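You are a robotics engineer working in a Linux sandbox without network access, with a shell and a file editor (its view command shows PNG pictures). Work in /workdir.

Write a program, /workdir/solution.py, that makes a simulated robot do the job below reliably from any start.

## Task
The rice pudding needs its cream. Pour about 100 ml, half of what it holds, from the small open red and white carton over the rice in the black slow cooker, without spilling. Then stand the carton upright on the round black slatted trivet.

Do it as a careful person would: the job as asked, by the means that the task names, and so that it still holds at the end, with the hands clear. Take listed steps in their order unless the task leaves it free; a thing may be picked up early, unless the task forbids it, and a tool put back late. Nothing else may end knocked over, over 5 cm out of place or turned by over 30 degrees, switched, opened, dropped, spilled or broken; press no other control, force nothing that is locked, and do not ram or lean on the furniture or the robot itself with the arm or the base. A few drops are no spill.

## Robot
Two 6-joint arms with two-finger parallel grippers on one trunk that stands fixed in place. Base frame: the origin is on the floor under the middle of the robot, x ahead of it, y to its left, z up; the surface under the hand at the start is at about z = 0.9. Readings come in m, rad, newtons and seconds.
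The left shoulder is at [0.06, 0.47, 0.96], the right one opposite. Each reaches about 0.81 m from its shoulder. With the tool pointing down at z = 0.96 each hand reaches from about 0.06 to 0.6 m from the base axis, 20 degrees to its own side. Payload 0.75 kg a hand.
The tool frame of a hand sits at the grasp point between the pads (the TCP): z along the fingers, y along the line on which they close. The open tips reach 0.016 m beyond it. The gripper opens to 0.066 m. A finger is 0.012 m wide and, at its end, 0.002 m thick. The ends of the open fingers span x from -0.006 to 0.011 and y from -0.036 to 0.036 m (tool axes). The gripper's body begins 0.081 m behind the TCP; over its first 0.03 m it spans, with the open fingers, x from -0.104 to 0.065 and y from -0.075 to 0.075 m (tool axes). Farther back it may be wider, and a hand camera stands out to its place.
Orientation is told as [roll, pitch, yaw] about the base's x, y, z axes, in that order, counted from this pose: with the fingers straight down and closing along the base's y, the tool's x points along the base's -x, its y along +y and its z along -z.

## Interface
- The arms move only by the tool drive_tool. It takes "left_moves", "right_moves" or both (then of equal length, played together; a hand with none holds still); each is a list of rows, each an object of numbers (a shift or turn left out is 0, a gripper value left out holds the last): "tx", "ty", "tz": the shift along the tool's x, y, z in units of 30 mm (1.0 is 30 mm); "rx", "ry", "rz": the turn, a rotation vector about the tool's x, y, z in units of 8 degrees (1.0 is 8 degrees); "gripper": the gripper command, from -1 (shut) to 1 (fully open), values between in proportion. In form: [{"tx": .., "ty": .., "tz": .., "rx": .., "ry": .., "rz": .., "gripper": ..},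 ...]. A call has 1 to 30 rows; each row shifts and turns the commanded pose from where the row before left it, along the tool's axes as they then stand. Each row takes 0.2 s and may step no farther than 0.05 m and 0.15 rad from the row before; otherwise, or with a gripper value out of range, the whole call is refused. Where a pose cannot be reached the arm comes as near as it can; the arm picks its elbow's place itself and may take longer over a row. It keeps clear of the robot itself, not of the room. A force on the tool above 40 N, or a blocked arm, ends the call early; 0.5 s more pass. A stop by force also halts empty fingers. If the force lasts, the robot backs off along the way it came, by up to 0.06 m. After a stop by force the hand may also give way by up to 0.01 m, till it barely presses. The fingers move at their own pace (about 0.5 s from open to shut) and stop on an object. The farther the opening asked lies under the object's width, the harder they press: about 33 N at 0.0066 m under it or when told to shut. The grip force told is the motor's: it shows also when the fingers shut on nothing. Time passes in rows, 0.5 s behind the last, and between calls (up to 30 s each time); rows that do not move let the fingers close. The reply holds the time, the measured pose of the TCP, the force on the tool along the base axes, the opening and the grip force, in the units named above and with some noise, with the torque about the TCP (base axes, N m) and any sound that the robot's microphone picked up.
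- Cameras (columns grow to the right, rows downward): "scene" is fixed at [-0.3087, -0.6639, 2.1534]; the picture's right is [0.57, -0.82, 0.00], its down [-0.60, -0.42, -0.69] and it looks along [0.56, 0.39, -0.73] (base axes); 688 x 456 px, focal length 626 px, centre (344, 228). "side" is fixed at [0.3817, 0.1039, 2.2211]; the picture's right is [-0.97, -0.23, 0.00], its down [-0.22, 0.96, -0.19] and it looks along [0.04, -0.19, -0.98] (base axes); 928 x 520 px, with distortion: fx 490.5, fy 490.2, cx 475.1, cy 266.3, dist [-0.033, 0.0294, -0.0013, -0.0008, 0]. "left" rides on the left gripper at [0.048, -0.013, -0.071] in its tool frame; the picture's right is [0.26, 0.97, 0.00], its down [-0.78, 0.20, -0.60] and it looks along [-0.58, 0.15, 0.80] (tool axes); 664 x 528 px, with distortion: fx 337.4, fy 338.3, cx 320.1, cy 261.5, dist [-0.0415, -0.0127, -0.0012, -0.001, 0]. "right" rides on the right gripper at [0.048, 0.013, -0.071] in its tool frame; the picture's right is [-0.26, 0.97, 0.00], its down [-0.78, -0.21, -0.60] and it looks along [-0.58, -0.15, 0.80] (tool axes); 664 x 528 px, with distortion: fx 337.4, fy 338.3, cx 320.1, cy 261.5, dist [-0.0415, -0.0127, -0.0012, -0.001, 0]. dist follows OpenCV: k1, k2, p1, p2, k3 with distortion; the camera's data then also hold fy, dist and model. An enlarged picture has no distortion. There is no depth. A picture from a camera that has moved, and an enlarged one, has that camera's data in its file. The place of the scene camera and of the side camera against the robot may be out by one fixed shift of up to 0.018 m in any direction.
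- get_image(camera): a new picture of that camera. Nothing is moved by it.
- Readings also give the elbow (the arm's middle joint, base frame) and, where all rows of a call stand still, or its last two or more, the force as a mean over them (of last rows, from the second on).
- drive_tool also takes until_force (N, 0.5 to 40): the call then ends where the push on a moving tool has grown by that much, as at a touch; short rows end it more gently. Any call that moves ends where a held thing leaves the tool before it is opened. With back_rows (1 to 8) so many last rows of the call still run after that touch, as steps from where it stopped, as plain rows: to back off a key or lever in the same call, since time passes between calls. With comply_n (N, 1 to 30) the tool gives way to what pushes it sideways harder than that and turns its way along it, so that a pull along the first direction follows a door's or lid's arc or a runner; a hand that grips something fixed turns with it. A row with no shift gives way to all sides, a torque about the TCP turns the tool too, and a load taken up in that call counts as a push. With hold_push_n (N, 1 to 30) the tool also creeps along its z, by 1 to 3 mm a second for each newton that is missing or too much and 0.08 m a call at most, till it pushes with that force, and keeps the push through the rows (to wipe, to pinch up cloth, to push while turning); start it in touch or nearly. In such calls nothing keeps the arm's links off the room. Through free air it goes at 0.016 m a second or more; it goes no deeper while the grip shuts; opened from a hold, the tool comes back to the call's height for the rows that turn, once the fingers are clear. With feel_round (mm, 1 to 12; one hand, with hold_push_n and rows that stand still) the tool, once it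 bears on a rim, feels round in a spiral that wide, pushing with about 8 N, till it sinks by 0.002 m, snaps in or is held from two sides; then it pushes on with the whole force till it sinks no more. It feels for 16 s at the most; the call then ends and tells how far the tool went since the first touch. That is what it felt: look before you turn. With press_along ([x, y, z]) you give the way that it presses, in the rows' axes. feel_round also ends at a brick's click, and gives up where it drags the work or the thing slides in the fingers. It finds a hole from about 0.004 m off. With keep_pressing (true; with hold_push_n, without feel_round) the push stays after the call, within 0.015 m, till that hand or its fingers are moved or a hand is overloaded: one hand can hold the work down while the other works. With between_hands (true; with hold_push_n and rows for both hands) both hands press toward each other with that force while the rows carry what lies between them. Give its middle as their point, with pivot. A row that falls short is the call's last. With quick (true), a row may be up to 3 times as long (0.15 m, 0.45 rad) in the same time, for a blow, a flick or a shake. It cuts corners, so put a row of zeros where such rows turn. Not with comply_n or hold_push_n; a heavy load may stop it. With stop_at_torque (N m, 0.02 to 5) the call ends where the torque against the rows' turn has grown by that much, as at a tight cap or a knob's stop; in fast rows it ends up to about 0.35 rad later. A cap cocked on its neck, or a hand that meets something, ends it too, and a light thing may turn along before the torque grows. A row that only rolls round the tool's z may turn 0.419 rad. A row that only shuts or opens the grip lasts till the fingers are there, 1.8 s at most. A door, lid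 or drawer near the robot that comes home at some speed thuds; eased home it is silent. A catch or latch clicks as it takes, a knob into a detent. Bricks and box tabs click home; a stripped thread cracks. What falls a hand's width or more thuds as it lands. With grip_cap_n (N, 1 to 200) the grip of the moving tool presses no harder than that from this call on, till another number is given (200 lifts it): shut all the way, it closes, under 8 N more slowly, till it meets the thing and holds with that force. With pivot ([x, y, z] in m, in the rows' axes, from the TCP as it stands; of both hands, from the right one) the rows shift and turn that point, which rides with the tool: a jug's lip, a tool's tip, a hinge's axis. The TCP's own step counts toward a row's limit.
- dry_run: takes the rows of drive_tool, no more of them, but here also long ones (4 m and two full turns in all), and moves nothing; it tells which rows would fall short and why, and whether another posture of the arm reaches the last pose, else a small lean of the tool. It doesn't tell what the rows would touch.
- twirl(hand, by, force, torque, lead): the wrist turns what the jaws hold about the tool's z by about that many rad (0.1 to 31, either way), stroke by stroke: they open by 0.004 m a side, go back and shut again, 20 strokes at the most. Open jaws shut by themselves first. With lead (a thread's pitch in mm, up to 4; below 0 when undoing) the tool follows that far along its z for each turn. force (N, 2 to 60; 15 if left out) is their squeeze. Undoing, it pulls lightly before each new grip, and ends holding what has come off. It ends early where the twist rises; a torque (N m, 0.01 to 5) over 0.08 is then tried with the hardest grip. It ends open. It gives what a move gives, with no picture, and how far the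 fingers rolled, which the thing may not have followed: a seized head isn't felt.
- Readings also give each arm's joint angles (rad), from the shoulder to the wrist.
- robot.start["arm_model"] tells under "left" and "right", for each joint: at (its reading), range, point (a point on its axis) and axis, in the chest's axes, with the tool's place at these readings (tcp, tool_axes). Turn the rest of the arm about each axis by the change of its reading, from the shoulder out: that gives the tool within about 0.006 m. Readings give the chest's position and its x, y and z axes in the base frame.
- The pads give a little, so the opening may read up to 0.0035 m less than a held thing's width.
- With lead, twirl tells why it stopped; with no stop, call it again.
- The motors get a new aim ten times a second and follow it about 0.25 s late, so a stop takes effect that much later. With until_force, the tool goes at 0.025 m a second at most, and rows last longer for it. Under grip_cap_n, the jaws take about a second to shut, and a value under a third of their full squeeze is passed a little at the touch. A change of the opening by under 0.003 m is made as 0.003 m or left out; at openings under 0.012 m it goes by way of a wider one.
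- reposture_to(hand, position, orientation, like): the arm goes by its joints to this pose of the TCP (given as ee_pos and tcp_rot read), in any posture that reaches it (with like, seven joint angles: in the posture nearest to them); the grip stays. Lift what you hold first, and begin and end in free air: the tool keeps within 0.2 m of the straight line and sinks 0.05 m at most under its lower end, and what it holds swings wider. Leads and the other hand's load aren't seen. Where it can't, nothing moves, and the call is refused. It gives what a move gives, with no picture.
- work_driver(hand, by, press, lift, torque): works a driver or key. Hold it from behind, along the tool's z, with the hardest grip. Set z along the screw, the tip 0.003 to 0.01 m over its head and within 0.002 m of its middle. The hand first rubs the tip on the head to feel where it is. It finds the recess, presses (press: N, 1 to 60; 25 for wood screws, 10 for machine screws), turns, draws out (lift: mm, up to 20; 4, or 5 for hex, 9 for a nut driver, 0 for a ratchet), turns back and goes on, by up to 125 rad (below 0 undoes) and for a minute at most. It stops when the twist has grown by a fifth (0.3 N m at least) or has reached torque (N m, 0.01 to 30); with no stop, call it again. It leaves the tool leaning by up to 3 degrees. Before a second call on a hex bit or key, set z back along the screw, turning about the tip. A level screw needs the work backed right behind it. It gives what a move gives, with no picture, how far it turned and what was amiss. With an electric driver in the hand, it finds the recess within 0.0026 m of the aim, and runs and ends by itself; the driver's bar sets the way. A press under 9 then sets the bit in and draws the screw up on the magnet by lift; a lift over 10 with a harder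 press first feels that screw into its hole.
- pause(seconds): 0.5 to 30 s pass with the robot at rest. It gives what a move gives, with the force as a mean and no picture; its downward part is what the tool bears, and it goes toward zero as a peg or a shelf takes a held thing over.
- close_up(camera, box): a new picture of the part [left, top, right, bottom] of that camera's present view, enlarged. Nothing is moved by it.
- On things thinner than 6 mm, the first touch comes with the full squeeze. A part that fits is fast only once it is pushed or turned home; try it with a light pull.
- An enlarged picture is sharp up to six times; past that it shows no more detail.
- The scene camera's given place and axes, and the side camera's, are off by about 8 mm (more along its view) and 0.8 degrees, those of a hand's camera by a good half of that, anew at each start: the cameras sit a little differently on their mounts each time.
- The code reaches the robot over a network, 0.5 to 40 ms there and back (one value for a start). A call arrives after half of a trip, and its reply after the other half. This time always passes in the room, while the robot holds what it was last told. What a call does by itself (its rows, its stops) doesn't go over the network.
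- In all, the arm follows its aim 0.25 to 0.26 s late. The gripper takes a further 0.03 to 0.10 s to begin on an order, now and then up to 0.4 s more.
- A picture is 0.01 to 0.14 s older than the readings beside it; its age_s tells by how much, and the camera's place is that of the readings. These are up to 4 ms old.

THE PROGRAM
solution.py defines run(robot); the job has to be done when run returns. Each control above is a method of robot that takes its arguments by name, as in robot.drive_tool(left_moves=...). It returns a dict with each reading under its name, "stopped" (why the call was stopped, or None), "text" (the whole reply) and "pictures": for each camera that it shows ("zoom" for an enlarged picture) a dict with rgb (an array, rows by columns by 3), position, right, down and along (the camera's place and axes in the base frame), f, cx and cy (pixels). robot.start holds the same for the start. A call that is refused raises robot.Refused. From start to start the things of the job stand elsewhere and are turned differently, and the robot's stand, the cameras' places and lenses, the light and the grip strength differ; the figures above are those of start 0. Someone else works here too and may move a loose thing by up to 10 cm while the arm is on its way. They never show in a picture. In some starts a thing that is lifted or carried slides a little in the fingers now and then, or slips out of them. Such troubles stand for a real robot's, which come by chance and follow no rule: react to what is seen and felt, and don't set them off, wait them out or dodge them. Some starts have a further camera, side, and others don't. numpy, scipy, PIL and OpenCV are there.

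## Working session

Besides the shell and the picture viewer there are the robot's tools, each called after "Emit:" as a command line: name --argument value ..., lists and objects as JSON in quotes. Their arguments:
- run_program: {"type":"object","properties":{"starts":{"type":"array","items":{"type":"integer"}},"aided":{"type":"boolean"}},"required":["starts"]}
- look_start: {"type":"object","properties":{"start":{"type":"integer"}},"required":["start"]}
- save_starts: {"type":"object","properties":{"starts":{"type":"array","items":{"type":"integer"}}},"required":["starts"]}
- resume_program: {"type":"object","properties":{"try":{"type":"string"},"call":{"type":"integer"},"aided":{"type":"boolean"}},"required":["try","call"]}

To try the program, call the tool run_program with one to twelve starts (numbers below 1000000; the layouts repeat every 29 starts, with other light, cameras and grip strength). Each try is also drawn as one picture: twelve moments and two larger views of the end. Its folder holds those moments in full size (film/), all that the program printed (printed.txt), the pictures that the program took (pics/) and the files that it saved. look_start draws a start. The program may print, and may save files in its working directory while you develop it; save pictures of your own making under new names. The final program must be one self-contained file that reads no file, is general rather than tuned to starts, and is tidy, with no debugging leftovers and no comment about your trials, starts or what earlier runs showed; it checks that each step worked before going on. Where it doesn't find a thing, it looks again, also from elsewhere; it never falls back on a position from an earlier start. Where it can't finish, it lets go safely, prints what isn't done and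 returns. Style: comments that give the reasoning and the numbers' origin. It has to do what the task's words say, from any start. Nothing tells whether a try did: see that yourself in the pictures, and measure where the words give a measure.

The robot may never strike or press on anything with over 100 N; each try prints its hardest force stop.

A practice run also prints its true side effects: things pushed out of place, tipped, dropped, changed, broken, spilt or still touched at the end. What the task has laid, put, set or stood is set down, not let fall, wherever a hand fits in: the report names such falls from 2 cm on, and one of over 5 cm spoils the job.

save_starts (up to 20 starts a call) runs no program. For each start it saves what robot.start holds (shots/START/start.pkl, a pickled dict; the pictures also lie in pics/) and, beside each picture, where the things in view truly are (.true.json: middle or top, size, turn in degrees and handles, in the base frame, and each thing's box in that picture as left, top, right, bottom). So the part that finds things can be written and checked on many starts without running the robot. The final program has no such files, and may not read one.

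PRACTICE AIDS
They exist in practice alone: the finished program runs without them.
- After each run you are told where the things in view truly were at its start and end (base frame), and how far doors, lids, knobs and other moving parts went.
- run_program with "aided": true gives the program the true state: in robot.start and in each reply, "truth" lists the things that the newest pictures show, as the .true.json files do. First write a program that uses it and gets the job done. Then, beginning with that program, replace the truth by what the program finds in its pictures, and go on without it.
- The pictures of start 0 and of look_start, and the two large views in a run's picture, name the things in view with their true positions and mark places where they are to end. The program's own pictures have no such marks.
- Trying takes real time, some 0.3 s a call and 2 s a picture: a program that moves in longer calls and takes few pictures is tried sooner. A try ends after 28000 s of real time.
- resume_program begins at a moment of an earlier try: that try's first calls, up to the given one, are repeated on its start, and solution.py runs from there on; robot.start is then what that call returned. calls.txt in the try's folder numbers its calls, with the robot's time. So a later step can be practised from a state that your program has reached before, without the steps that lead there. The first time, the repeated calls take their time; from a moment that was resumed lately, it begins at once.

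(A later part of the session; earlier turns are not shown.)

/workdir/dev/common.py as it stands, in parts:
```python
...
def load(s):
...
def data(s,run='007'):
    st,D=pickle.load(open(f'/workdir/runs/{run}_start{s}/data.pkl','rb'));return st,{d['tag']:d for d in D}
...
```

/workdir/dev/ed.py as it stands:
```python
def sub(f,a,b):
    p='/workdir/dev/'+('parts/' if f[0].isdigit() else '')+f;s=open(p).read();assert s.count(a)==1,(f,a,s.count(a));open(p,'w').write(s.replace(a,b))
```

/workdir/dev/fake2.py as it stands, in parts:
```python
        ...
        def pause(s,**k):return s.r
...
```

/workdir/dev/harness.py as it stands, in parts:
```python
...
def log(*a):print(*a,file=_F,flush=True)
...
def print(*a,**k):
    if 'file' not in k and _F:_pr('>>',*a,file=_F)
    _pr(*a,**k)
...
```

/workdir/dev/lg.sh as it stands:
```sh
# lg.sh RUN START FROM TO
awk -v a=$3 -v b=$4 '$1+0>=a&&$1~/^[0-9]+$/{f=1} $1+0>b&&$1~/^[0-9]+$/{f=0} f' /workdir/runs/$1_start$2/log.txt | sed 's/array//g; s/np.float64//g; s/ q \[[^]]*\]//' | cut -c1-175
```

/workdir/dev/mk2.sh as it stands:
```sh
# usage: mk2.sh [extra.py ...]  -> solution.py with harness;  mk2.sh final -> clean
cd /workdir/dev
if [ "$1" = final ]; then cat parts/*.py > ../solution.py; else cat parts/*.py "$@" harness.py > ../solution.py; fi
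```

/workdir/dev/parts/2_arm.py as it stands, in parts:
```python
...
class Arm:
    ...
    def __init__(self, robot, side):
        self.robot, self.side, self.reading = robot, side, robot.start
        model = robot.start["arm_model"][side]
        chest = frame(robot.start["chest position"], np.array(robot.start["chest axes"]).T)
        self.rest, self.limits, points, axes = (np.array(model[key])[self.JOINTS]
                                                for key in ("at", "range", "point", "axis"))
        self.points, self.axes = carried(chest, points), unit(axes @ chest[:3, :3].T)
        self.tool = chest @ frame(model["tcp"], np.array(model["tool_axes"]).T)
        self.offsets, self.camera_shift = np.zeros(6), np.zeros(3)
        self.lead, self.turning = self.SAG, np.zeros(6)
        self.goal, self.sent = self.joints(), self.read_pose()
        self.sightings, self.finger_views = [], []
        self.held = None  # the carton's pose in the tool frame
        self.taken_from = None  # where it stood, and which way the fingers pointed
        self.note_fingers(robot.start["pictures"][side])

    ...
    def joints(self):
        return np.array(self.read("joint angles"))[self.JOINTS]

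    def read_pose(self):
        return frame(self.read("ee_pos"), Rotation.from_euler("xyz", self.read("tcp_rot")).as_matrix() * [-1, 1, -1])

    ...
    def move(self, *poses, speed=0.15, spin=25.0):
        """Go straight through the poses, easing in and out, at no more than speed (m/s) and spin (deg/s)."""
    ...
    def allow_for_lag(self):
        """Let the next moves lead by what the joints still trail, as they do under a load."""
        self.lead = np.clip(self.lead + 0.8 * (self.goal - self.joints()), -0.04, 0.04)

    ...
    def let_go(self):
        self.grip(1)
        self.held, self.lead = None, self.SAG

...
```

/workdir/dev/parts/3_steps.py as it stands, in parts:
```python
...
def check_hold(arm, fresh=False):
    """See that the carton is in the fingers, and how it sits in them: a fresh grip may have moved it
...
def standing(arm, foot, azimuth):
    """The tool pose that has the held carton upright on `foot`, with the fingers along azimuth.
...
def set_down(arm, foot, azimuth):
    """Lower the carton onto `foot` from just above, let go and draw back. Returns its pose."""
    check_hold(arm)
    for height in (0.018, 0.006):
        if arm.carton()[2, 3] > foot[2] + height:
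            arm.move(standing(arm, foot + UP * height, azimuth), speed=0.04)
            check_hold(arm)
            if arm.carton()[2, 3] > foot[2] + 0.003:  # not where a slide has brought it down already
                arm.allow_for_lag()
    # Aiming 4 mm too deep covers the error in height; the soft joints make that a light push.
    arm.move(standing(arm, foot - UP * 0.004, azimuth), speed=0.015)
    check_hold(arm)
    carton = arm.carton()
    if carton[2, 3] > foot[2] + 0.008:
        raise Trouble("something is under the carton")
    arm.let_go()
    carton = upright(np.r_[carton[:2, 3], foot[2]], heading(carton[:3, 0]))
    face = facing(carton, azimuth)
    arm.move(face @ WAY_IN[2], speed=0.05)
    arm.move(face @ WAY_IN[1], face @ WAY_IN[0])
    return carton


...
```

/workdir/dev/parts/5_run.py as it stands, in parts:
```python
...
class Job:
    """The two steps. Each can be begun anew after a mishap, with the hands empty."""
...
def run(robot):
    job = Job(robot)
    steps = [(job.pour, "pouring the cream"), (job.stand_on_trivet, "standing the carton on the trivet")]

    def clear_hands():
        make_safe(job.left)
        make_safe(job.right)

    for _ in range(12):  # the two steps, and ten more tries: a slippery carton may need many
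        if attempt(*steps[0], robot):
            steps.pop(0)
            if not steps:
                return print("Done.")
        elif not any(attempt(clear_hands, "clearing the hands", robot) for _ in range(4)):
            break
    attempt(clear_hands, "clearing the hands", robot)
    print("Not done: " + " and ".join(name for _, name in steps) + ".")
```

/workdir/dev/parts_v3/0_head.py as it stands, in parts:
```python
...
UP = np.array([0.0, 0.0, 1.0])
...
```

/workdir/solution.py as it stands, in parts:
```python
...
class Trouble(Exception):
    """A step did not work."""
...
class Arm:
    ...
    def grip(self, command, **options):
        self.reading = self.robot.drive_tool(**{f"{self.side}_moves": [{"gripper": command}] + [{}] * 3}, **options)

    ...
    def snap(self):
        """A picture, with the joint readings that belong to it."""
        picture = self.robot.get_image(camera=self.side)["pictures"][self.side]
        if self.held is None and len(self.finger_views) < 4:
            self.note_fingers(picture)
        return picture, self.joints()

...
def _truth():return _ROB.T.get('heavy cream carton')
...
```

Emit:
run_program --starts '[1020,1021,1019]'

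```text
start 1020: the program ran to its end; ended at 192 s after 133 calls; force stops 0; side effects: none; picture: runs/018_start1020/film.png
truly, at the start (base frame, m): heavy cream carton middle [0.39, -0.05, 0.966], turned -90.0 degrees; stoneware crock middle [0.75, -0.35, 1.008], turned -90.0 degrees; trivet middle [0.352, 0.137, 0.909], turned -164.0 degrees; lid middle [0.33, -0.25, 0.905], turned -90.0 degrees; stoneware jug middle [0.62, -0.556, 0.993], turned 94.0 degrees; measuring cup middle [0.62, 0.54, 0.926], turned -15.0 degrees; slow cooker dial middle [0.603, -0.35, 0.943], turned to 0.0 degrees (shut 0.0, open 180.0); spoon middle [0.61, 0.42, 0.909], turned 10.0 degrees; cinnamon sugar jar middle [0.594, -0.23, 0.981], turned -90.0 degrees; top drawer middle [0.495, 0.475, 0.778], slid to 0.0 (shut 0.0, open 0.465)
truly, at the end (base frame, m): heavy cream carton middle [0.358, 0.128, 0.984], turned -90.0 degrees; stoneware crock middle [0.75, -0.35, 1.008], turned -90.0 degrees; trivet middle [0.352, 0.137, 0.909], turned -164.0 degrees; cinnamon sugar jar middle [0.594, -0.23, 0.981], turned -90.0 degrees; lid middle [0.33, -0.25, 0.905], turned -90.0 degrees; salt shaker middle [0.566, -0.094, 0.935], turned -90.0 degrees; wooden spoon middle [0.703, -0.29, 1.042], turned -5.0 degrees; mesh strainer middle [0.57, 0.059, 1.018], turned -38.0 degrees; slow cooker dial middle [0.603, -0.35, 0.943], turned to 0.0 degrees (shut 0.0, open 180.0); mixing bowl middle [0.611, 0.026, 0.974], turned -90.0 degrees; cork stopper middle [0.747, -0.061, 0.974], turned -60.0 degrees
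truly, parts that move: slow cooker dial turns from 0 (shut) to 180 (open) degrees: 0 at the start, 0 to 0 on the way, 0 at the end; top drawer slides from 0 (shut) to 465 (open) mm: 0 at the start, 0 to 0 on the way, 0 at the end; clear jar wire bail turns from 0 (shut) to 104 (open) degrees: 104 at the start, 104 to 104 on the way, 104 at the end; gingerbread paper tag turns from 0 (shut) to 110 (open) degrees: -0 at the start, -0 to -0 on the way, -0 at the end
Done.

start 1021: the program ran to its end; ended at 265 s after 183 calls; force stops 0; side effects: none; picture: runs/018_start1021/film.png
truly, at the start (base frame, m): heavy cream carton middle [0.39, -0.1, 0.966], turned -90.0 degrees; stoneware crock middle [0.75, -0.4, 1.008], turned -90.0 degrees; trivet middle [0.334, 0.098, 0.909], turned 170.0 degrees; lid middle [0.33, -0.3, 0.905], turned -90.0 degrees; measuring cup middle [0.62, 0.49, 0.926], turned -15.0 degrees; slow cooker dial middle [0.603, -0.4, 0.943], turned to 0.0 degrees (shut 0.0, open 180.0); stoneware jug middle [0.62, -0.606, 0.993], turned 94.0 degrees; cinnamon sugar jar middle [0.594, -0.28, 0.981], turned -90.0 degrees; top drawer middle [0.495, 0.425, 0.778], slid to 0.0 (shut 0.0, open 0.465); sponge middle [0.6, 0.66, 0.916]; spoon middle [0.61, 0.37, 0.909], turned 10.0 degrees; wooden spoon middle [0.702, -0.34, 1.042], turned -5.0 degrees
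truly, at the end (base frame, m): heavy cream carton middle [0.345, 0.094, 0.984], turned -89.0 degrees; stoneware crock middle [0.75, -0.4, 1.008], turned -90.0 degrees; trivet middle [0.334, 0.098, 0.909], turned 170.0 degrees; cinnamon sugar jar middle [0.594, -0.28, 0.981], turned -90.0 degrees; mesh strainer middle [0.57, 0.009, 1.018], turned -38.0 degrees; salt shaker middle [0.566, -0.144, 0.935], turned -90.0 degrees; wooden spoon middle [0.703, -0.34, 1.042], turned -5.0 degrees; lid middle [0.33, -0.3, 0.905], turned -90.0 degrees; mixing bowl middle [0.611, -0.024, 0.974], turned -90.0 degrees; slow cooker dial middle [0.603, -0.4, 0.943], turned to 0.0 degrees (shut 0.0, open 180.0); cork stopper middle [0.747, -0.111, 0.974], turned -60.0 degrees; spice jar middle [0.747, -0.111, 0.937], turned -60.0 degrees
truly, parts that move: slow cooker dial turns from 0 (shut) to 180 (open) degrees: 0 at the start, 0 to 0 on the way, 0 at the end; top drawer slides from 0 (shut) to 465 (open) mm: 0 at the start, 0 to 0 on the way, 0 at the end; clear jar wire bail turns from 0 (shut) to 104 (open) degrees: 104 at the start, 104 to 104 on the way, 104 at the end
While pouring the cream: the carton has slid in the right hand.
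While standing the carton on the trivet: the left arm stopped: stopped in row 9 (left hand): the held thing left the tool; the commanded pose is now the measured one.
While clearing the hands: the carton is not in the left hand.
Done.

start 1019: the program ran to its end; ended at 198 s after 132 calls; force stops 0; side effects: none; picture: runs/018_start1019/film.png
truly, at the start (base frame, m): heavy cream carton middle [0.39, -0.05, 0.966], turned -90.0 degrees; stoneware crock middle [0.75, -0.35, 1.008], turned -90.0 degrees; trivet middle [0.382, 0.287, 0.909], turned -18.0 degrees; lid middle [0.33, -0.25, 0.905], turned -90.0 degrees; stoneware jug middle [0.62, -0.556, 0.993], turned 94.0 degrees; measuring cup middle [0.62, 0.54, 0.926], turned -15.0 degrees; slow cooker dial middle [0.603, -0.35, 0.943], turned to 0.0 degrees (shut 0.0, open 180.0); spoon middle [0.61, 0.42, 0.909], turned 10.0 degrees; cinnamon sugar jar middle [0.594, -0.23, 0.981], turned -90.0 degrees; top drawer middle [0.495, 0.475, 0.778], slid to 0.0 (shut 0.0, open 0.465)
truly, at the end (base frame, m): heavy cream carton middle [0.395, 0.282, 0.984], turned -90.0 degrees; stoneware crock middle [0.75, -0.35, 1.008], turned -90.0 degrees; trivet middle [0.382, 0.287, 0.909], turned -18.0 degrees; mesh strainer middle [0.57, 0.059, 1.018], turned -38.0 degrees; salt shaker middle [0.566, -0.094, 0.935], turned -90.0 degrees; cinnamon sugar jar middle [0.594, -0.23, 0.981], turned -90.0 degrees; lid middle [0.33, -0.25, 0.905], turned -90.0 degrees; mixing bowl middle [0.611, 0.026, 0.974], turned -90.0 degrees; wooden spoon middle [0.703, -0.29, 1.042], turned -5.0 degrees; slow cooker dial middle [0.603, -0.35, 0.943], turned to 0.0 degrees (shut 0.0, open 180.0);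 cork stopper middle [0.747, -0.061, 0.974], turned -60.0 degrees
truly, parts that move: slow cooker dial turns from 0 (shut) to 180 (open) degrees: 0 at the start, 0 to 0 on the way, 0 at the end; top drawer slides from 0 (shut) to 465 (open) mm: 0 at the start, 0 to 0 on the way, 0 at the end; clear jar wire bail turns from 0 (shut) to 104 (open) degrees: 104 at the start, 104 to 104 on the way, 104 at the end; gingerbread paper tag turns from 0 (shut) to 110 (open) degrees: -0 at the start, -0 to -0 on the way, -0 at the end; second drawer slides from 0 (shut) to 465 (open) mm: 0 at the start, 0 to 0 on the way, 0 at the end
Done.
```

```bash
cd /workdir/dev; f=../runs/018_start1021/log.txt; n=$(grep -n "!!" $f | head -1 | cut -d: -f1); sed -n "$((n-9)),$((n+14))p" $f | sed 's/  */ /g' | sed -E 's/ err .* q \[[^]]*\]//; s/np.float64//g' | cut -c1-140; grep -h "find_trivet" ../runs/018_*/log.txt | awk '{printf "%s*%s%s ", $2,$4, ($5=="None"?"N":"")}'; python3 - <<'E'
import pickle,glob
for d in sorted(glob.glob('../runs/01[0-8]_start*')):
    try:st,L=pickle.load(open(d+'/data.pkl','rb'))
    except Exception:continue
    tg=None
    for e in L:
        if e[0]!='call':continue
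        k,r=e[3],e[4]
        if 'grip_cap_n' in k:
            s='left' if 'left_moves' in k else 'right';tg=r['time'];p0=r[s+'_ee_pos']
        if r.get('stopped') and 'left the tool' in r['stopped']:
            print();print(d[8:],s,'dt %.1f'%(r['time']-tg),[round(a-b,3) for a,b in zip(r[s+'_ee_pos'],p0)],end='')
E
```

```text
139 t 206.2 l n 7 goal [ 0.359 -0.071 1.032] F 10 w 0.054 15.5
140 hold q0.58 tcp [ 0.3 0.9 92. ] pitch 21.9 side -0.1 tilt 0.9 foot [ 0.362 -0.07 0.926] 
141 t 207.5 l n 3 goal [ 0.359 -0.071 1.032] F 10 w 0.054 15.6
142 hold q0.56 tcp [ 0.3 0.9 92. ] pitch 21.9 side -0.1 tilt 0.4 foot [ 0.36 -0.069 0.938] 
143 hold q0.56 tcp [ 0.3 0.9 92. ] pitch 21.9 side -0.1 tilt 0.4 foot [ 0.36 -0.069 0.938] 
 find_trivet 0.27 x 0.49 None
 find_trivet 0.28 x 0.49 [0.326 0.092 0.918]
144 watch q0.62 [ 0.357 -0.067 0.938] to trivet [-31. 159.] True handle 902 [0.398 0.118 1.051]
 place_on [0.336 0.092 0.918]
 !! 145 stopped in row 9 (left hand): the held thing left the tool; the commanded pose is now the measured one []
145 t 213.8 l n16 goal [0.338 0.089 1.032] F 1 w 0.0072 0.2
>> While standing the carton on the trivet: the left arm stopped: stopped in row 9 (left hand): the held thing left the tool; the commanded 
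>> While clearing the hands: the carton is not in the left hand.
147 t 218.6 l n13 goal [0.281 0.019 1.16 ] F 8 w 0.0659 0.0
148 t 221.6 l n12 goal [0.221 0.289 1.23 ] F 11 w 0.0659 0.0
150 t 223.1 r n 3 goal [ 0.44 -0.218 1.23 ] F 22 w 0.0659 0.0
 find_trivet 0.43 x 0.71 [0.328 0.09 0.918]
152 t 225.3 l n 7 goal [0.214 0.124 1.23 ] F 6 w 0.0659 0.0
153 sight q0.63 (array([ 0.3407, -0.0323, 0.9008]), (164.4), (0.6)) off [ 0.1 0.1 0.5 2.1 -0.8 1.5] cam [ 4.1 -0.1 -2.1]
154 t 228.7 l n 6 goal [0.189 0.009 1.162] F 20 w 0.0659 0.2
155 sight q0.65 (array([ 0.3385, -0.0339, 0.9021]), (164.4), (0.4)) off [ 0.1 0. 0.5 2.2 -0.8 1.6] cam [ 4.1 -0.1 -2.1]
156 t 232.4 l n 8 goal [ 0.243 -0.008 1.063] F 7 w 0.0659 0.1
157 sight q0.63 (array([ 0.3387, -0.0349, 0.8999]), (164.3), (0.3)) off [ 0.1 0. 0.5 2.2 -0.8 1.6] cam [ 4.1 -0.1 -2.1]
158 t 235.4 l n 5 goal [ 0.283 -0.02 1.01 ] F 6 w 0.0659 0.1
0.41*0.63 0.52*0.71 0.52*0.70 0.42*0.62 0.41*0.59 0.36*0.66 0.54*0.76 0.49*0.68 0.31*0.50 0.38*0.59 0.31*0.61 0.54*0.76 0.50*0.62 0.27*0.49N 0.28*0.49 0.43*0.71 0.31*0.50 0.39*0.60 0.35*0.63 
013_start110 right dt 5.9 [0.001, 0.001, 0.049]
013_start110 left dt 4.9 [-0.002, 0.002, 0.045]
013_start308 left dt 4.3 [0.002, 0.003, 0.045]
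017_start1013 left dt 9.3 [-0.012, 0.013, 0.047]
018_start1021 left dt 10.0 [-0.031, 0.081, 0.047]
```

```bash
cd /workdir/dev; cat > rimdrop.py <<'E'


_co = Job.carry_over
def _drop(self):
    if getattr(self, 'dropped', 0):
        return _co(self)
    self.dropped = 1
    D = {0.19: 0.094, 0.221: 0.101, 0.274: 0.108, 0.175: 0.114}[round(_ROB.T['trivet']['centre'][1], 3)]
    global place_on
    keep, place_on = place_on, lambda t, h: t + [0.0, -D, 0]
    try:
        _co(self)
    finally:
        place_on = keep
    self.left.grip(1)
    self.left.reading = _ROB.pause(seconds=2)
    self.right.snap()
    t = _truth(); print('DROP', D, t['tilt'], np.round(np.array(t['centre']) - _ROB.T['trivet']['centre'], 3))
    raise Trouble('dropped')
Job.carry_over = _drop
E
sed -i 's/for _ in range(12):  # the two/for _ in range(12):  # the two/' parts/5_run.py; sh mk2.sh rimdrop.py; sed -i 's/for _ in range(12):  # the two/for _ in range(4):  # the two/' ../solution.py
```

```text
(no output)
```

Emit:
run_program --starts '[1014,1015,1016,1018]' --aided true

```text
start 1014: the program ran to its end; ended at 205 s after 149 calls; force stops 4, the hardest at 41 N; side effects: cream carton is still touched; picture: runs/019_start1014/film.png
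truly, at the start (base frame, m): heavy cream carton middle [0.39, -0.1, 0.966], turned -90.0 degrees; stoneware crock middle [0.75, -0.4, 1.008], turned -90.0 degrees; trivet middle [0.371, 0.19, 0.909], turned -172.0 degrees; lid middle [0.33, -0.3, 0.905], turned -90.0 degrees; measuring cup middle [0.62, 0.49, 0.926], turned -15.0 degrees; slow cooker dial middle [0.603, -0.4, 0.943], turned to 0.0 degrees (shut 0.0, open 180.0); stoneware jug middle [0.62, -0.606, 0.993], turned 94.0 degrees; cinnamon sugar jar middle [0.594, -0.28, 0.981], turned -90.0 degrees; sponge middle [0.6, 0.66, 0.916]; top drawer middle [0.495, 0.425, 0.778], slid to 0.0 (shut 0.0, open 0.465); wooden spoon middle [0.702, -0.34, 1.042], turned -5.0 degrees; spoon middle [0.61, 0.37, 0.909], turned 10.0 degrees
truly, at the end (base frame, m): heavy cream carton middle [0.36, 0.052, 0.969], turned -107.0 degrees; stoneware crock middle [0.75, -0.4, 1.008], turned -90.0 degrees; trivet middle [0.371, 0.191, 0.909], turned -172.0 degrees; mesh strainer middle [0.57, 0.009, 1.018], turned -38.0 degrees; mixing bowl middle [0.611, -0.024, 0.974], turned -90.0 degrees; salt shaker middle [0.566, -0.144, 0.935], turned -90.0 degrees; lid middle [0.33, -0.3, 0.905], turned -90.0 degrees; cinnamon sugar jar middle [0.594, -0.28, 0.981], turned -90.0 degrees; wooden spoon middle [0.703, -0.34, 1.042], turned -5.0 degrees; cork stopper middle [0.747, -0.111, 0.974], turned -60.0 degrees; spice jar middle [0.747, -0.111, 0.937], turned -60.0 degrees; slow cooker dial middle [0.603, -0.4, 0.943], turned to 0.0 degrees (shut 0.0, open 180.0)
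truly, parts that move: slow cooker dial turns from 0 (shut) to 180 (open) degrees: 0 at the start, 0 to 0 on the way, 0 at the end; top drawer slides from 0 (shut) to 465 (open) mm: 0 at the start, 0 to 0 on the way, 0 at the end; clear jar wire bail turns from 0 (shut) to 104 (open) degrees: 104 at the start, 104 to 104 on the way, 104 at the end
DROP 0.094 8 [ 0.003 -0.116  0.073]
While standing the carton on the trivet: dropped.
While clearing the hands: the left arm stopped: stopped in row 3 (left hand): the force on the tool passed its limit at 40 N (the readings are from after the stop); the commanded pose is now the measured one.
While clearing the hands: the left arm stopped: stopped in row 3 (left hand): the force on the tool passed its limit at 40 N (the readings are from after the stop); the commanded pose is now the measured one.
While clearing the hands: the left arm stopped: stopped in row 2 (left hand): the force on the tool passed its limit at 41 N (the readings are from after the stop); the commanded pose is now the measured one.
While clearing the hands: the left arm stopped: stopped in row 4 (left hand): the force on the tool passed its limit at 40 N (the readings are from after the stop); the commanded pose is now the measured one.
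While clearing the hands: row 1 steps farther than a row can; nothing moved.
Not done: standing the carton on the trivet.

start 1015: the program ran to its end; ended at 204 s after 154 calls; force stops 4, the hardest at 40 N; side effects: cream carton is still touched; picture: runs/019_start1015/film.png
truly, at the start (base frame, m): heavy cream carton middle [0.39, -0.05, 0.966], turned -90.0 degrees; stoneware crock middle [0.75, -0.35, 1.008], turned -90.0 degrees; trivet middle [0.356, 0.221, 0.909], turned 5.0 degrees; lid middle [0.33, -0.25, 0.905], turned -90.0 degrees; stoneware jug middle [0.62, -0.556, 0.993], turned 94.0 degrees; measuring cup middle [0.62, 0.54, 0.926], turned -15.0 degrees; slow cooker dial middle [0.603, -0.35, 0.943], turned to 0.0 degrees (shut 0.0, open 180.0); cinnamon sugar jar middle [0.594, -0.23, 0.981], turned -90.0 degrees; spoon middle [0.61, 0.42, 0.909], turned 10.0 degrees; top drawer middle [0.495, 0.475, 0.778], slid to 0.0 (shut 0.0, open 0.465)
truly, at the end (base frame, m): heavy cream carton middle [0.346, 0.088, 0.969], turned -100.0 degrees; stoneware crock middle [0.75, -0.35, 1.008], turned -90.0 degrees; trivet middle [0.357, 0.224, 0.909], turned 5.0 degrees; mesh strainer middle [0.57, 0.059, 1.018], turned -38.0 degrees; salt shaker middle [0.566, -0.094, 0.935], turned -90.0 degrees; mixing bowl middle [0.611, 0.026, 0.974], turned -90.0 degrees; lid middle [0.33, -0.25, 0.905], turned -90.0 degrees; cinnamon sugar jar middle [0.594, -0.23, 0.981], turned -90.0 degrees; wooden spoon middle [0.703, -0.29, 1.042], turned -5.0 degrees; cork stopper middle [0.747, -0.061, 0.974], turned -60.0 degrees; spice jar middle [0.747, -0.061, 0.937], turned -60.0 degrees; slow cooker dial middle [0.603, -0.35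, 0.943], turned to 0.0 degrees (shut 0.0, open 180.0)
truly, parts that move: slow cooker dial turns from 0 (shut) to 180 (open) degrees: 0 at the start, 0 to 0 on the way, 0 at the end; top drawer slides from 0 (shut) to 465 (open) mm: 0 at the start, 0 to 0 on the way, 0 at the end; clear jar wire bail turns from 0 (shut) to 104 (open) degrees: 104 at the start, 104 to 104 on the way, 104 at the end
DROP 0.101 1 [-0.001 -0.111  0.075]
While standing the carton on the trivet: dropped.
While clearing the hands: something is under the carton.
While clearing the hands: the left arm stopped: stopped in row 3 (left hand): the force on the tool passed its limit at 40 N (the readings are from after the stop); the commanded pose is now the measured one.
While clearing the hands: the left arm stopped: stopped in row 3 (left hand): the force on the tool passed its limit at 40 N (the readings are from after the stop); the commanded pose is now the measured one.
While clearing the hands: the left arm stopped: stopped in row 3 (left hand): the force on the tool passed its limit at 40 N (the readings are from after the stop); the commanded pose is now the measured one.
While clearing the hands: the left arm stopped: stopped in row 2 (left hand): the force on the tool passed its limit at 40 N (the readings are from after the stop); the commanded pose is now the measured one.
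Not done: standing the carton on the trivet.

start 1016: the program ran to its end; ended at 244 s after 170 calls; force stops 0; side effects: none; picture: runs/019_start1016/film.png
truly, at the start (base frame, m): heavy cream carton middle [0.39, 0.0, 0.966], turned -90.0 degrees; stoneware crock middle [0.75, -0.3, 1.008], turned -90.0 degrees; trivet middle [0.357, 0.274, 0.909], turned -115.0 degrees; stoneware jug middle [0.62, -0.506, 0.993], turned 94.0 degrees; lid middle [0.33, -0.2, 0.905], turned -90.0 degrees; measuring cup middle [0.62, 0.59, 0.926], turned -15.0 degrees; slow cooker dial middle [0.603, -0.3, 0.943], turned to 0.0 degrees (shut 0.0, open 180.0); spoon middle [0.61, 0.47, 0.909], turned 10.0 degrees; top drawer middle [0.495, 0.525, 0.778], slid to 0.0 (shut 0.0, open 0.465)
truly, at the end (base frame, m): heavy cream carton middle [0.358, 0.266, 0.984], turned -91.0 degrees; stoneware crock middle [0.75, -0.3, 1.008], turned -90.0 degrees; trivet middle [0.357, 0.274, 0.909], turned -115.0 degrees; cinnamon sugar jar middle [0.594, -0.18, 0.981], turned -90.0 degrees; wooden spoon middle [0.703, -0.24, 1.042], turned -5.0 degrees; salt shaker middle [0.566, -0.044, 0.935], turned -90.0 degrees; mesh strainer middle [0.57, 0.109, 1.018], turned -38.0 degrees; lid middle [0.33, -0.2, 0.905], turned -90.0 degrees; slow cooker dial middle [0.603, -0.3, 0.943], turned to 0.0 degrees (shut 0.0, open 180.0); mixing bowl middle [0.611, 0.076, 0.974], turned -90.0 degrees; cork stopper middle [0.747, -0.011, 0.974], turned -60.0 degrees; slow cooker middle [0.749, -0.3, 0.983], turned -90.0 degrees; spice jar middle [0.747, -0.011, 0.937], turned -60.0 degrees
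truly, parts that move: slow cooker dial turns from 0 (shut) to 180 (open) degrees: 0 at the start, 0 to 0 on the way, 0 at the end; top drawer slides from 0 (shut) to 465 (open) mm: 0 at the start, 0 to 0 on the way, 0 at the end; clear jar wire bail turns from 0 (shut) to 104 (open) degrees: 104 at the start, 104 to 104 on the way, 104 at the end
DROP 0.108 0 [ 0.002 -0.123  0.057]
While standing the carton on the trivet: dropped.
Done.

start 1018: the program ran to its end; ended at 237 s after 168 calls; force stops 0; side effects: none; picture: runs/019_start1018/film.png
truly, at the start (base frame, m): heavy cream carton middle [0.39, -0.05, 0.966], turned -90.0 degrees; stoneware crock middle [0.75, -0.35, 1.008], turned -90.0 degrees; trivet middle [0.363, 0.175, 0.909], turned 0.0 degrees; lid middle [0.33, -0.25, 0.905], turned -90.0 degrees; stoneware jug middle [0.62, -0.556, 0.993], turned 94.0 degrees; measuring cup middle [0.62, 0.54, 0.926], turned -15.0 degrees; slow cooker dial middle [0.603, -0.35, 0.943], turned to 0.0 degrees (shut 0.0, open 180.0); spoon middle [0.61, 0.42, 0.909], turned 10.0 degrees; top drawer middle [0.495, 0.475, 0.778], slid to 0.0 (shut 0.0, open 0.465); cinnamon sugar jar middle [0.594, -0.23, 0.981], turned -90.0 degrees
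truly, at the end (base frame, m): heavy cream carton middle [0.358, 0.171, 0.984], turned -89.0 degrees; stoneware crock middle [0.75, -0.35, 1.008], turned -90.0 degrees; trivet middle [0.363, 0.175, 0.909], turned 0.0 degrees; mesh strainer middle [0.57, 0.059, 1.018], turned -38.0 degrees; cinnamon sugar jar middle [0.594, -0.23, 0.981], turned -90.0 degrees; salt shaker middle [0.566, -0.094, 0.935], turned -90.0 degrees; wooden spoon middle [0.703, -0.29, 1.042], turned -5.0 degrees; lid middle [0.33, -0.25, 0.905], turned -90.0 degrees; mixing bowl middle [0.611, 0.026, 0.974], turned -90.0 degrees; slow cooker dial middle [0.603, -0.35, 0.943], turned to 0.0 degrees (shut 0.0, open 180.0); cork stopper middle [0.747, -0.061, 0.974], turned -60.0 degrees; spice jar middle [0.747, -0.061, 0.937], turned -60.0 degrees
truly, parts that move: slow cooker dial turns from 0 (shut) to 180 (open) degrees: 0 at the start, 0 to 0 on the way, 0 at the end; top drawer slides from 0 (shut) to 465 (open) mm: 0 at the start, 0 to 0 on the way, 0 at the end; clear jar wire bail turns from 0 (shut) to 104 (open) degrees: 104 at the start, 104 to 104 on the way, 104 at the end
DROP 0.114 0 [ 0.    -0.124  0.057]
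While standing the carton on the trivet: dropped.
Done.
```

```bash
cd /workdir/dev; for s in 1014; do f=../runs/019_start$s/log.txt; n=$(grep -n "DROP" $f | head -1 | cut -d: -f1); sed -n "$((n-4)),$((n+24))p" $f | sed 's/  */ /g' | sed -E 's/np.float64//g; s/ q \[[^]]*\]//; s/the force on the tool passed.*//' | cut -c1-160; done
```

```text
121 hold q0.59 tcp [-0.6 -0.1 90.6] pitch 21.8 side 0.7 tilt 1.2 foot [0.38 0.099 0.95 ] ('TRUE', 1, array([ 8., 11., -1.]))
 find_trivet 0.23 x 0.42 None
 find_trivet 0.23 x 0.42 [0.369 0.182 0.918]
122 watch q0.61 [0.37 0.085 0.95 ] to trivet [-0. 97.] True handle 910 [0.401 0.123 1.051]
>> DROP 0.094 8 [ 0.003 -0.116 0.073]
>> While standing the carton on the trivet: dropped.
126 hold q0.32 tcp [-0.6 -0.1 90.6] pitch 21.8 side 0.7 tilt 1.4 foot [0.381 0.098 0.951] ('TRUE', 8, array([ 6., 25., 35.]))
127 t 191.3 l n16 goal [0.376 0.007 1.031] err [-0. -0. 4.] [-0.4 -0.4 -0.3] F 6 w 0.0659 0.1
128 hold q0.13 tcp [-0.6 -0.1 90.6] pitch 21.8 side 0.7 tilt 0.5 foot [0.375 0.006 0.944] ('TRUE', 25, array([ 15., -47., 42.]))
129 t 192.9 l n 4 goal [0.376 0.007 1.008] err [ 1. -2. 23.] [ 0.4 -2.7 -1.4] F 18 w 0.0659 0.0
130 hold q0.13 tcp [-0.6 -0.1 90.6] pitch 21.8 side 0.7 tilt 2.7 foot [0.38 0.005 0.94 ] ('TRUE', 25, array([ 17., -47., 39.]))
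131 t 194.3 l n 3 goal [0.376 0.007 0.996] err [-1. -3. 35.] [ 0.1 -3.7 -2. ] F 34 w 0.0659 0.0
132 hold q0.13 tcp [-0.6 -0.1 90.6] pitch 21.8 side 0.7 tilt 3.7 foot [0.38 0.003 0.94 ] ('TRUE', 26, array([ 16., -47., 38.]))
 !! 133 stopped in row 3 (left hand): 
133 t 195.6 l n 5 goal [0.376 0.007 0.986] err [-2. -4. 46.] [ 0.6 -4.5 -2.5] F 1 w 0.0659 0.1
>> While clearing the hands: the left arm stopped: stopped in row 3 (left hand): 
134 hold q0.16 tcp [-0.6 -0.1 90.6] pitch 21.8 side 0.7 tilt 4.5 foot [0.38 0.003 0.941] ('TRUE', 26, array([ 15., -48., 40.]))
135 hold q0.16 tcp [-0.6 -0.1 90.6] pitch 21.8 side 0.7 tilt 4.5 foot [0.38 0.003 0.941] ('TRUE', 26, array([ 15., -48., 39.]))
136 t 197.4 l n 4 goal [0.376 0.007 1.008] err [-2. -3. 21.] [ 1.2 -2.9 -2.1] F 34 w 0.0659 0.0
137 hold q0.14 tcp [-0.6 -0.1 90.6] pitch 21.8 side 0.7 tilt 3.2 foot [0.377 0.005 0.938] ('TRUE', 26, array([ 15., -47., 38.]))
 !! 138 stopped in row 3 (left hand): 
138 t 198.8 l n 3 goal [0.376 0.007 0.996] err [-2. -4. 34.] [ 2. -3.8 -2.7] F 2 w 0.0659 0.0
>> While clearing the hands: the left arm stopped: stopped in row 3 (left hand): 
139 hold q0.13 tcp [-0.6 -0.1 90.6] pitch 21.8 side 0.7 tilt 4.3 foot [0.379 0.006 0.939] ('TRUE', 26, array([ 15., -47., 37.]))
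140 hold q0.13 tcp [-0.6 -0.1 90.6] pitch 21.8 side 0.7 tilt 4.3 foot [0.379 0.006 0.939] ('TRUE', 26, array([ 15., -47., 37.]))
141 t 200.7 l n 4 goal [0.376 0.007 1.008] err [-3. -3. 19.] [ 2.2 -2.9 -2.5] F 36 w 0.0655 0.0
142 hold q0.14 tcp [-0.6 -0.1 90.6] pitch 21.8 side 0.7 tilt 3.6 foot [0.377 0.007 0.936] ('TRUE', 26, array([ 15., -46., 36.]))
 !! 143 stopped in row 2 (left hand): 
143 t 201.9 l n 3 goal [0.376 0.007 0.996] err [-2. -3. 34.] [ 2.5 -3.8 -2.8] F 2 w 0.0659 0.1
```

```bash
cd /workdir/dev; python3 - <<'E'
import glob,re,numpy as np
E=[]
for f in sorted(glob.glob('../runs/01[3478]_start*/log.txt')):
    rows=[]
    for l in open(f):
        m=re.match(r'\s*(\d+) t\s*\S+ (\w) n\s*(\d+) goal \[(.*?)\] err \[(.*?)\].* F (\d+) w (\S+)',l)
        if m:rows.append((m[2],np.array(m[4].split(),float),np.array(m[5].split(),float),float(m[7]),int(m[6]),m[1]))
    for i in range(len(rows)-1):
        if rows[i][3]<.06 and rows[i+1][3]>.06 and rows[i+1][0]==rows[i][0] and rows[i][3]>.04:
            j=i;seq=[]
            while rows[j][3]<.06 and rows[j-1][1][2]>rows[j][1][2]+.003 and np.linalg.norm((rows[j-1][1]-rows[j][1])[:2])<.015 and len(seq)<3:seq.insert(0,rows[j][2][2]);j-=1
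            E.append((f[8:21],rows[i][5],seq,rows[i][4]))
for k in(1,2,3):
    a=np.array([e[2][-k] for e in E if len(e[2])>=k]);print('step -%d'%k,len(a),np.percentile(a,[0,5,50,95,100]))
print('F',np.percentile([e[3] for e in E],[0,50,95,100]))
print([e for e in E if e[2] and max(e[2])>6])
E
```

```text
step -1 92 [0. 1. 3. 5. 6.]
step -2 83 [-7. -2.  0.  2.  4.]
step -3 77 [-6.  -3.2  1.   6.   9. ]
F [ 4.  8. 16. 19.]
[('013_start110/', '179', [np.float64(7.0), np.float64(1.0), np.float64(4.0)], 8), ('013_start309/', '127', [np.float64(9.0), np.float64(-2.0), np.float64(3.0)], 7), ('017_start1020', '155', [np.float64(9.0), np.float64(2.0), np.float64(2.0)], 8)]
```

```bash
cd /workdir/dev; python3 - <<'E'
from ed import sub
A,S='parts/2_arm.py','parts/3_steps.py'
sub(S,'''    for height in (0.018, 0.006):
        if arm.carton()[2, 3] > foot[2] + height:
            arm.move(standing(arm, foot + UP * height, azimuth), speed=0.04)
            check_hold(arm)
            if arm.carton()[2, 3] > foot[2] + 0.003:  # not where a slide has brought it down already
                arm.allow_for_lag()
    # Aiming 4 mm too deep covers the error in height; the soft joints make that a light push.
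    arm.move(standing(arm, foot - UP * 0.004, azimuth), speed=0.015)
    check_hold(arm)
    carton = arm.carton()
    if carton[2, 3] > foot[2] + 0.008:
        raise Trouble("something is under the carton")
    arm.let_go()
''','''    # Aiming 4 mm too deep at last covers the error in height; the soft joints make that a light push.
    for height, speed in ((0.018, 0.04), (0.006, 0.04), (-0.004, 0.015)):
        if arm.carton()[2, 3] > foot[2] + height:
            arm.move(standing(arm, foot + UP * height, azimuth), speed=speed)
            check_hold(arm)
            above = arm.carton()[2, 3] - foot[2]
            if above > height + 0.012:  # in free air the joints stop up to 9 mm short
                raise Trouble("something is under the carton")
            if above > 0.003:  # not where it stands already
                arm.allow_for_lag()
    carton = arm.carton()
    arm.let_go()
''')
sub(A,"self.goal, self.sent = self.joints(), self.read_pose()\n                raise","self.goal, self.sent, self.lead = self.joints(), self.read_pose(), self.SAG\n                raise")
E
sh mk2.sh; python3 fake2.py 0 6 | cut -c1-150
```

```text
0 yc -0.05 elbow [1.03 1.47] {'counter': 21, 'rim': 24, 'jug': 32, 'handle': 22, 'trivet': 35, 'carton': 8}
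6 yc -0.1 elbow [1.06 1.2 ] {'counter': 21, 'rim': 24, 'jug': 33, 'handle': 32, 'trivet': 28, 'carton': 8}
```

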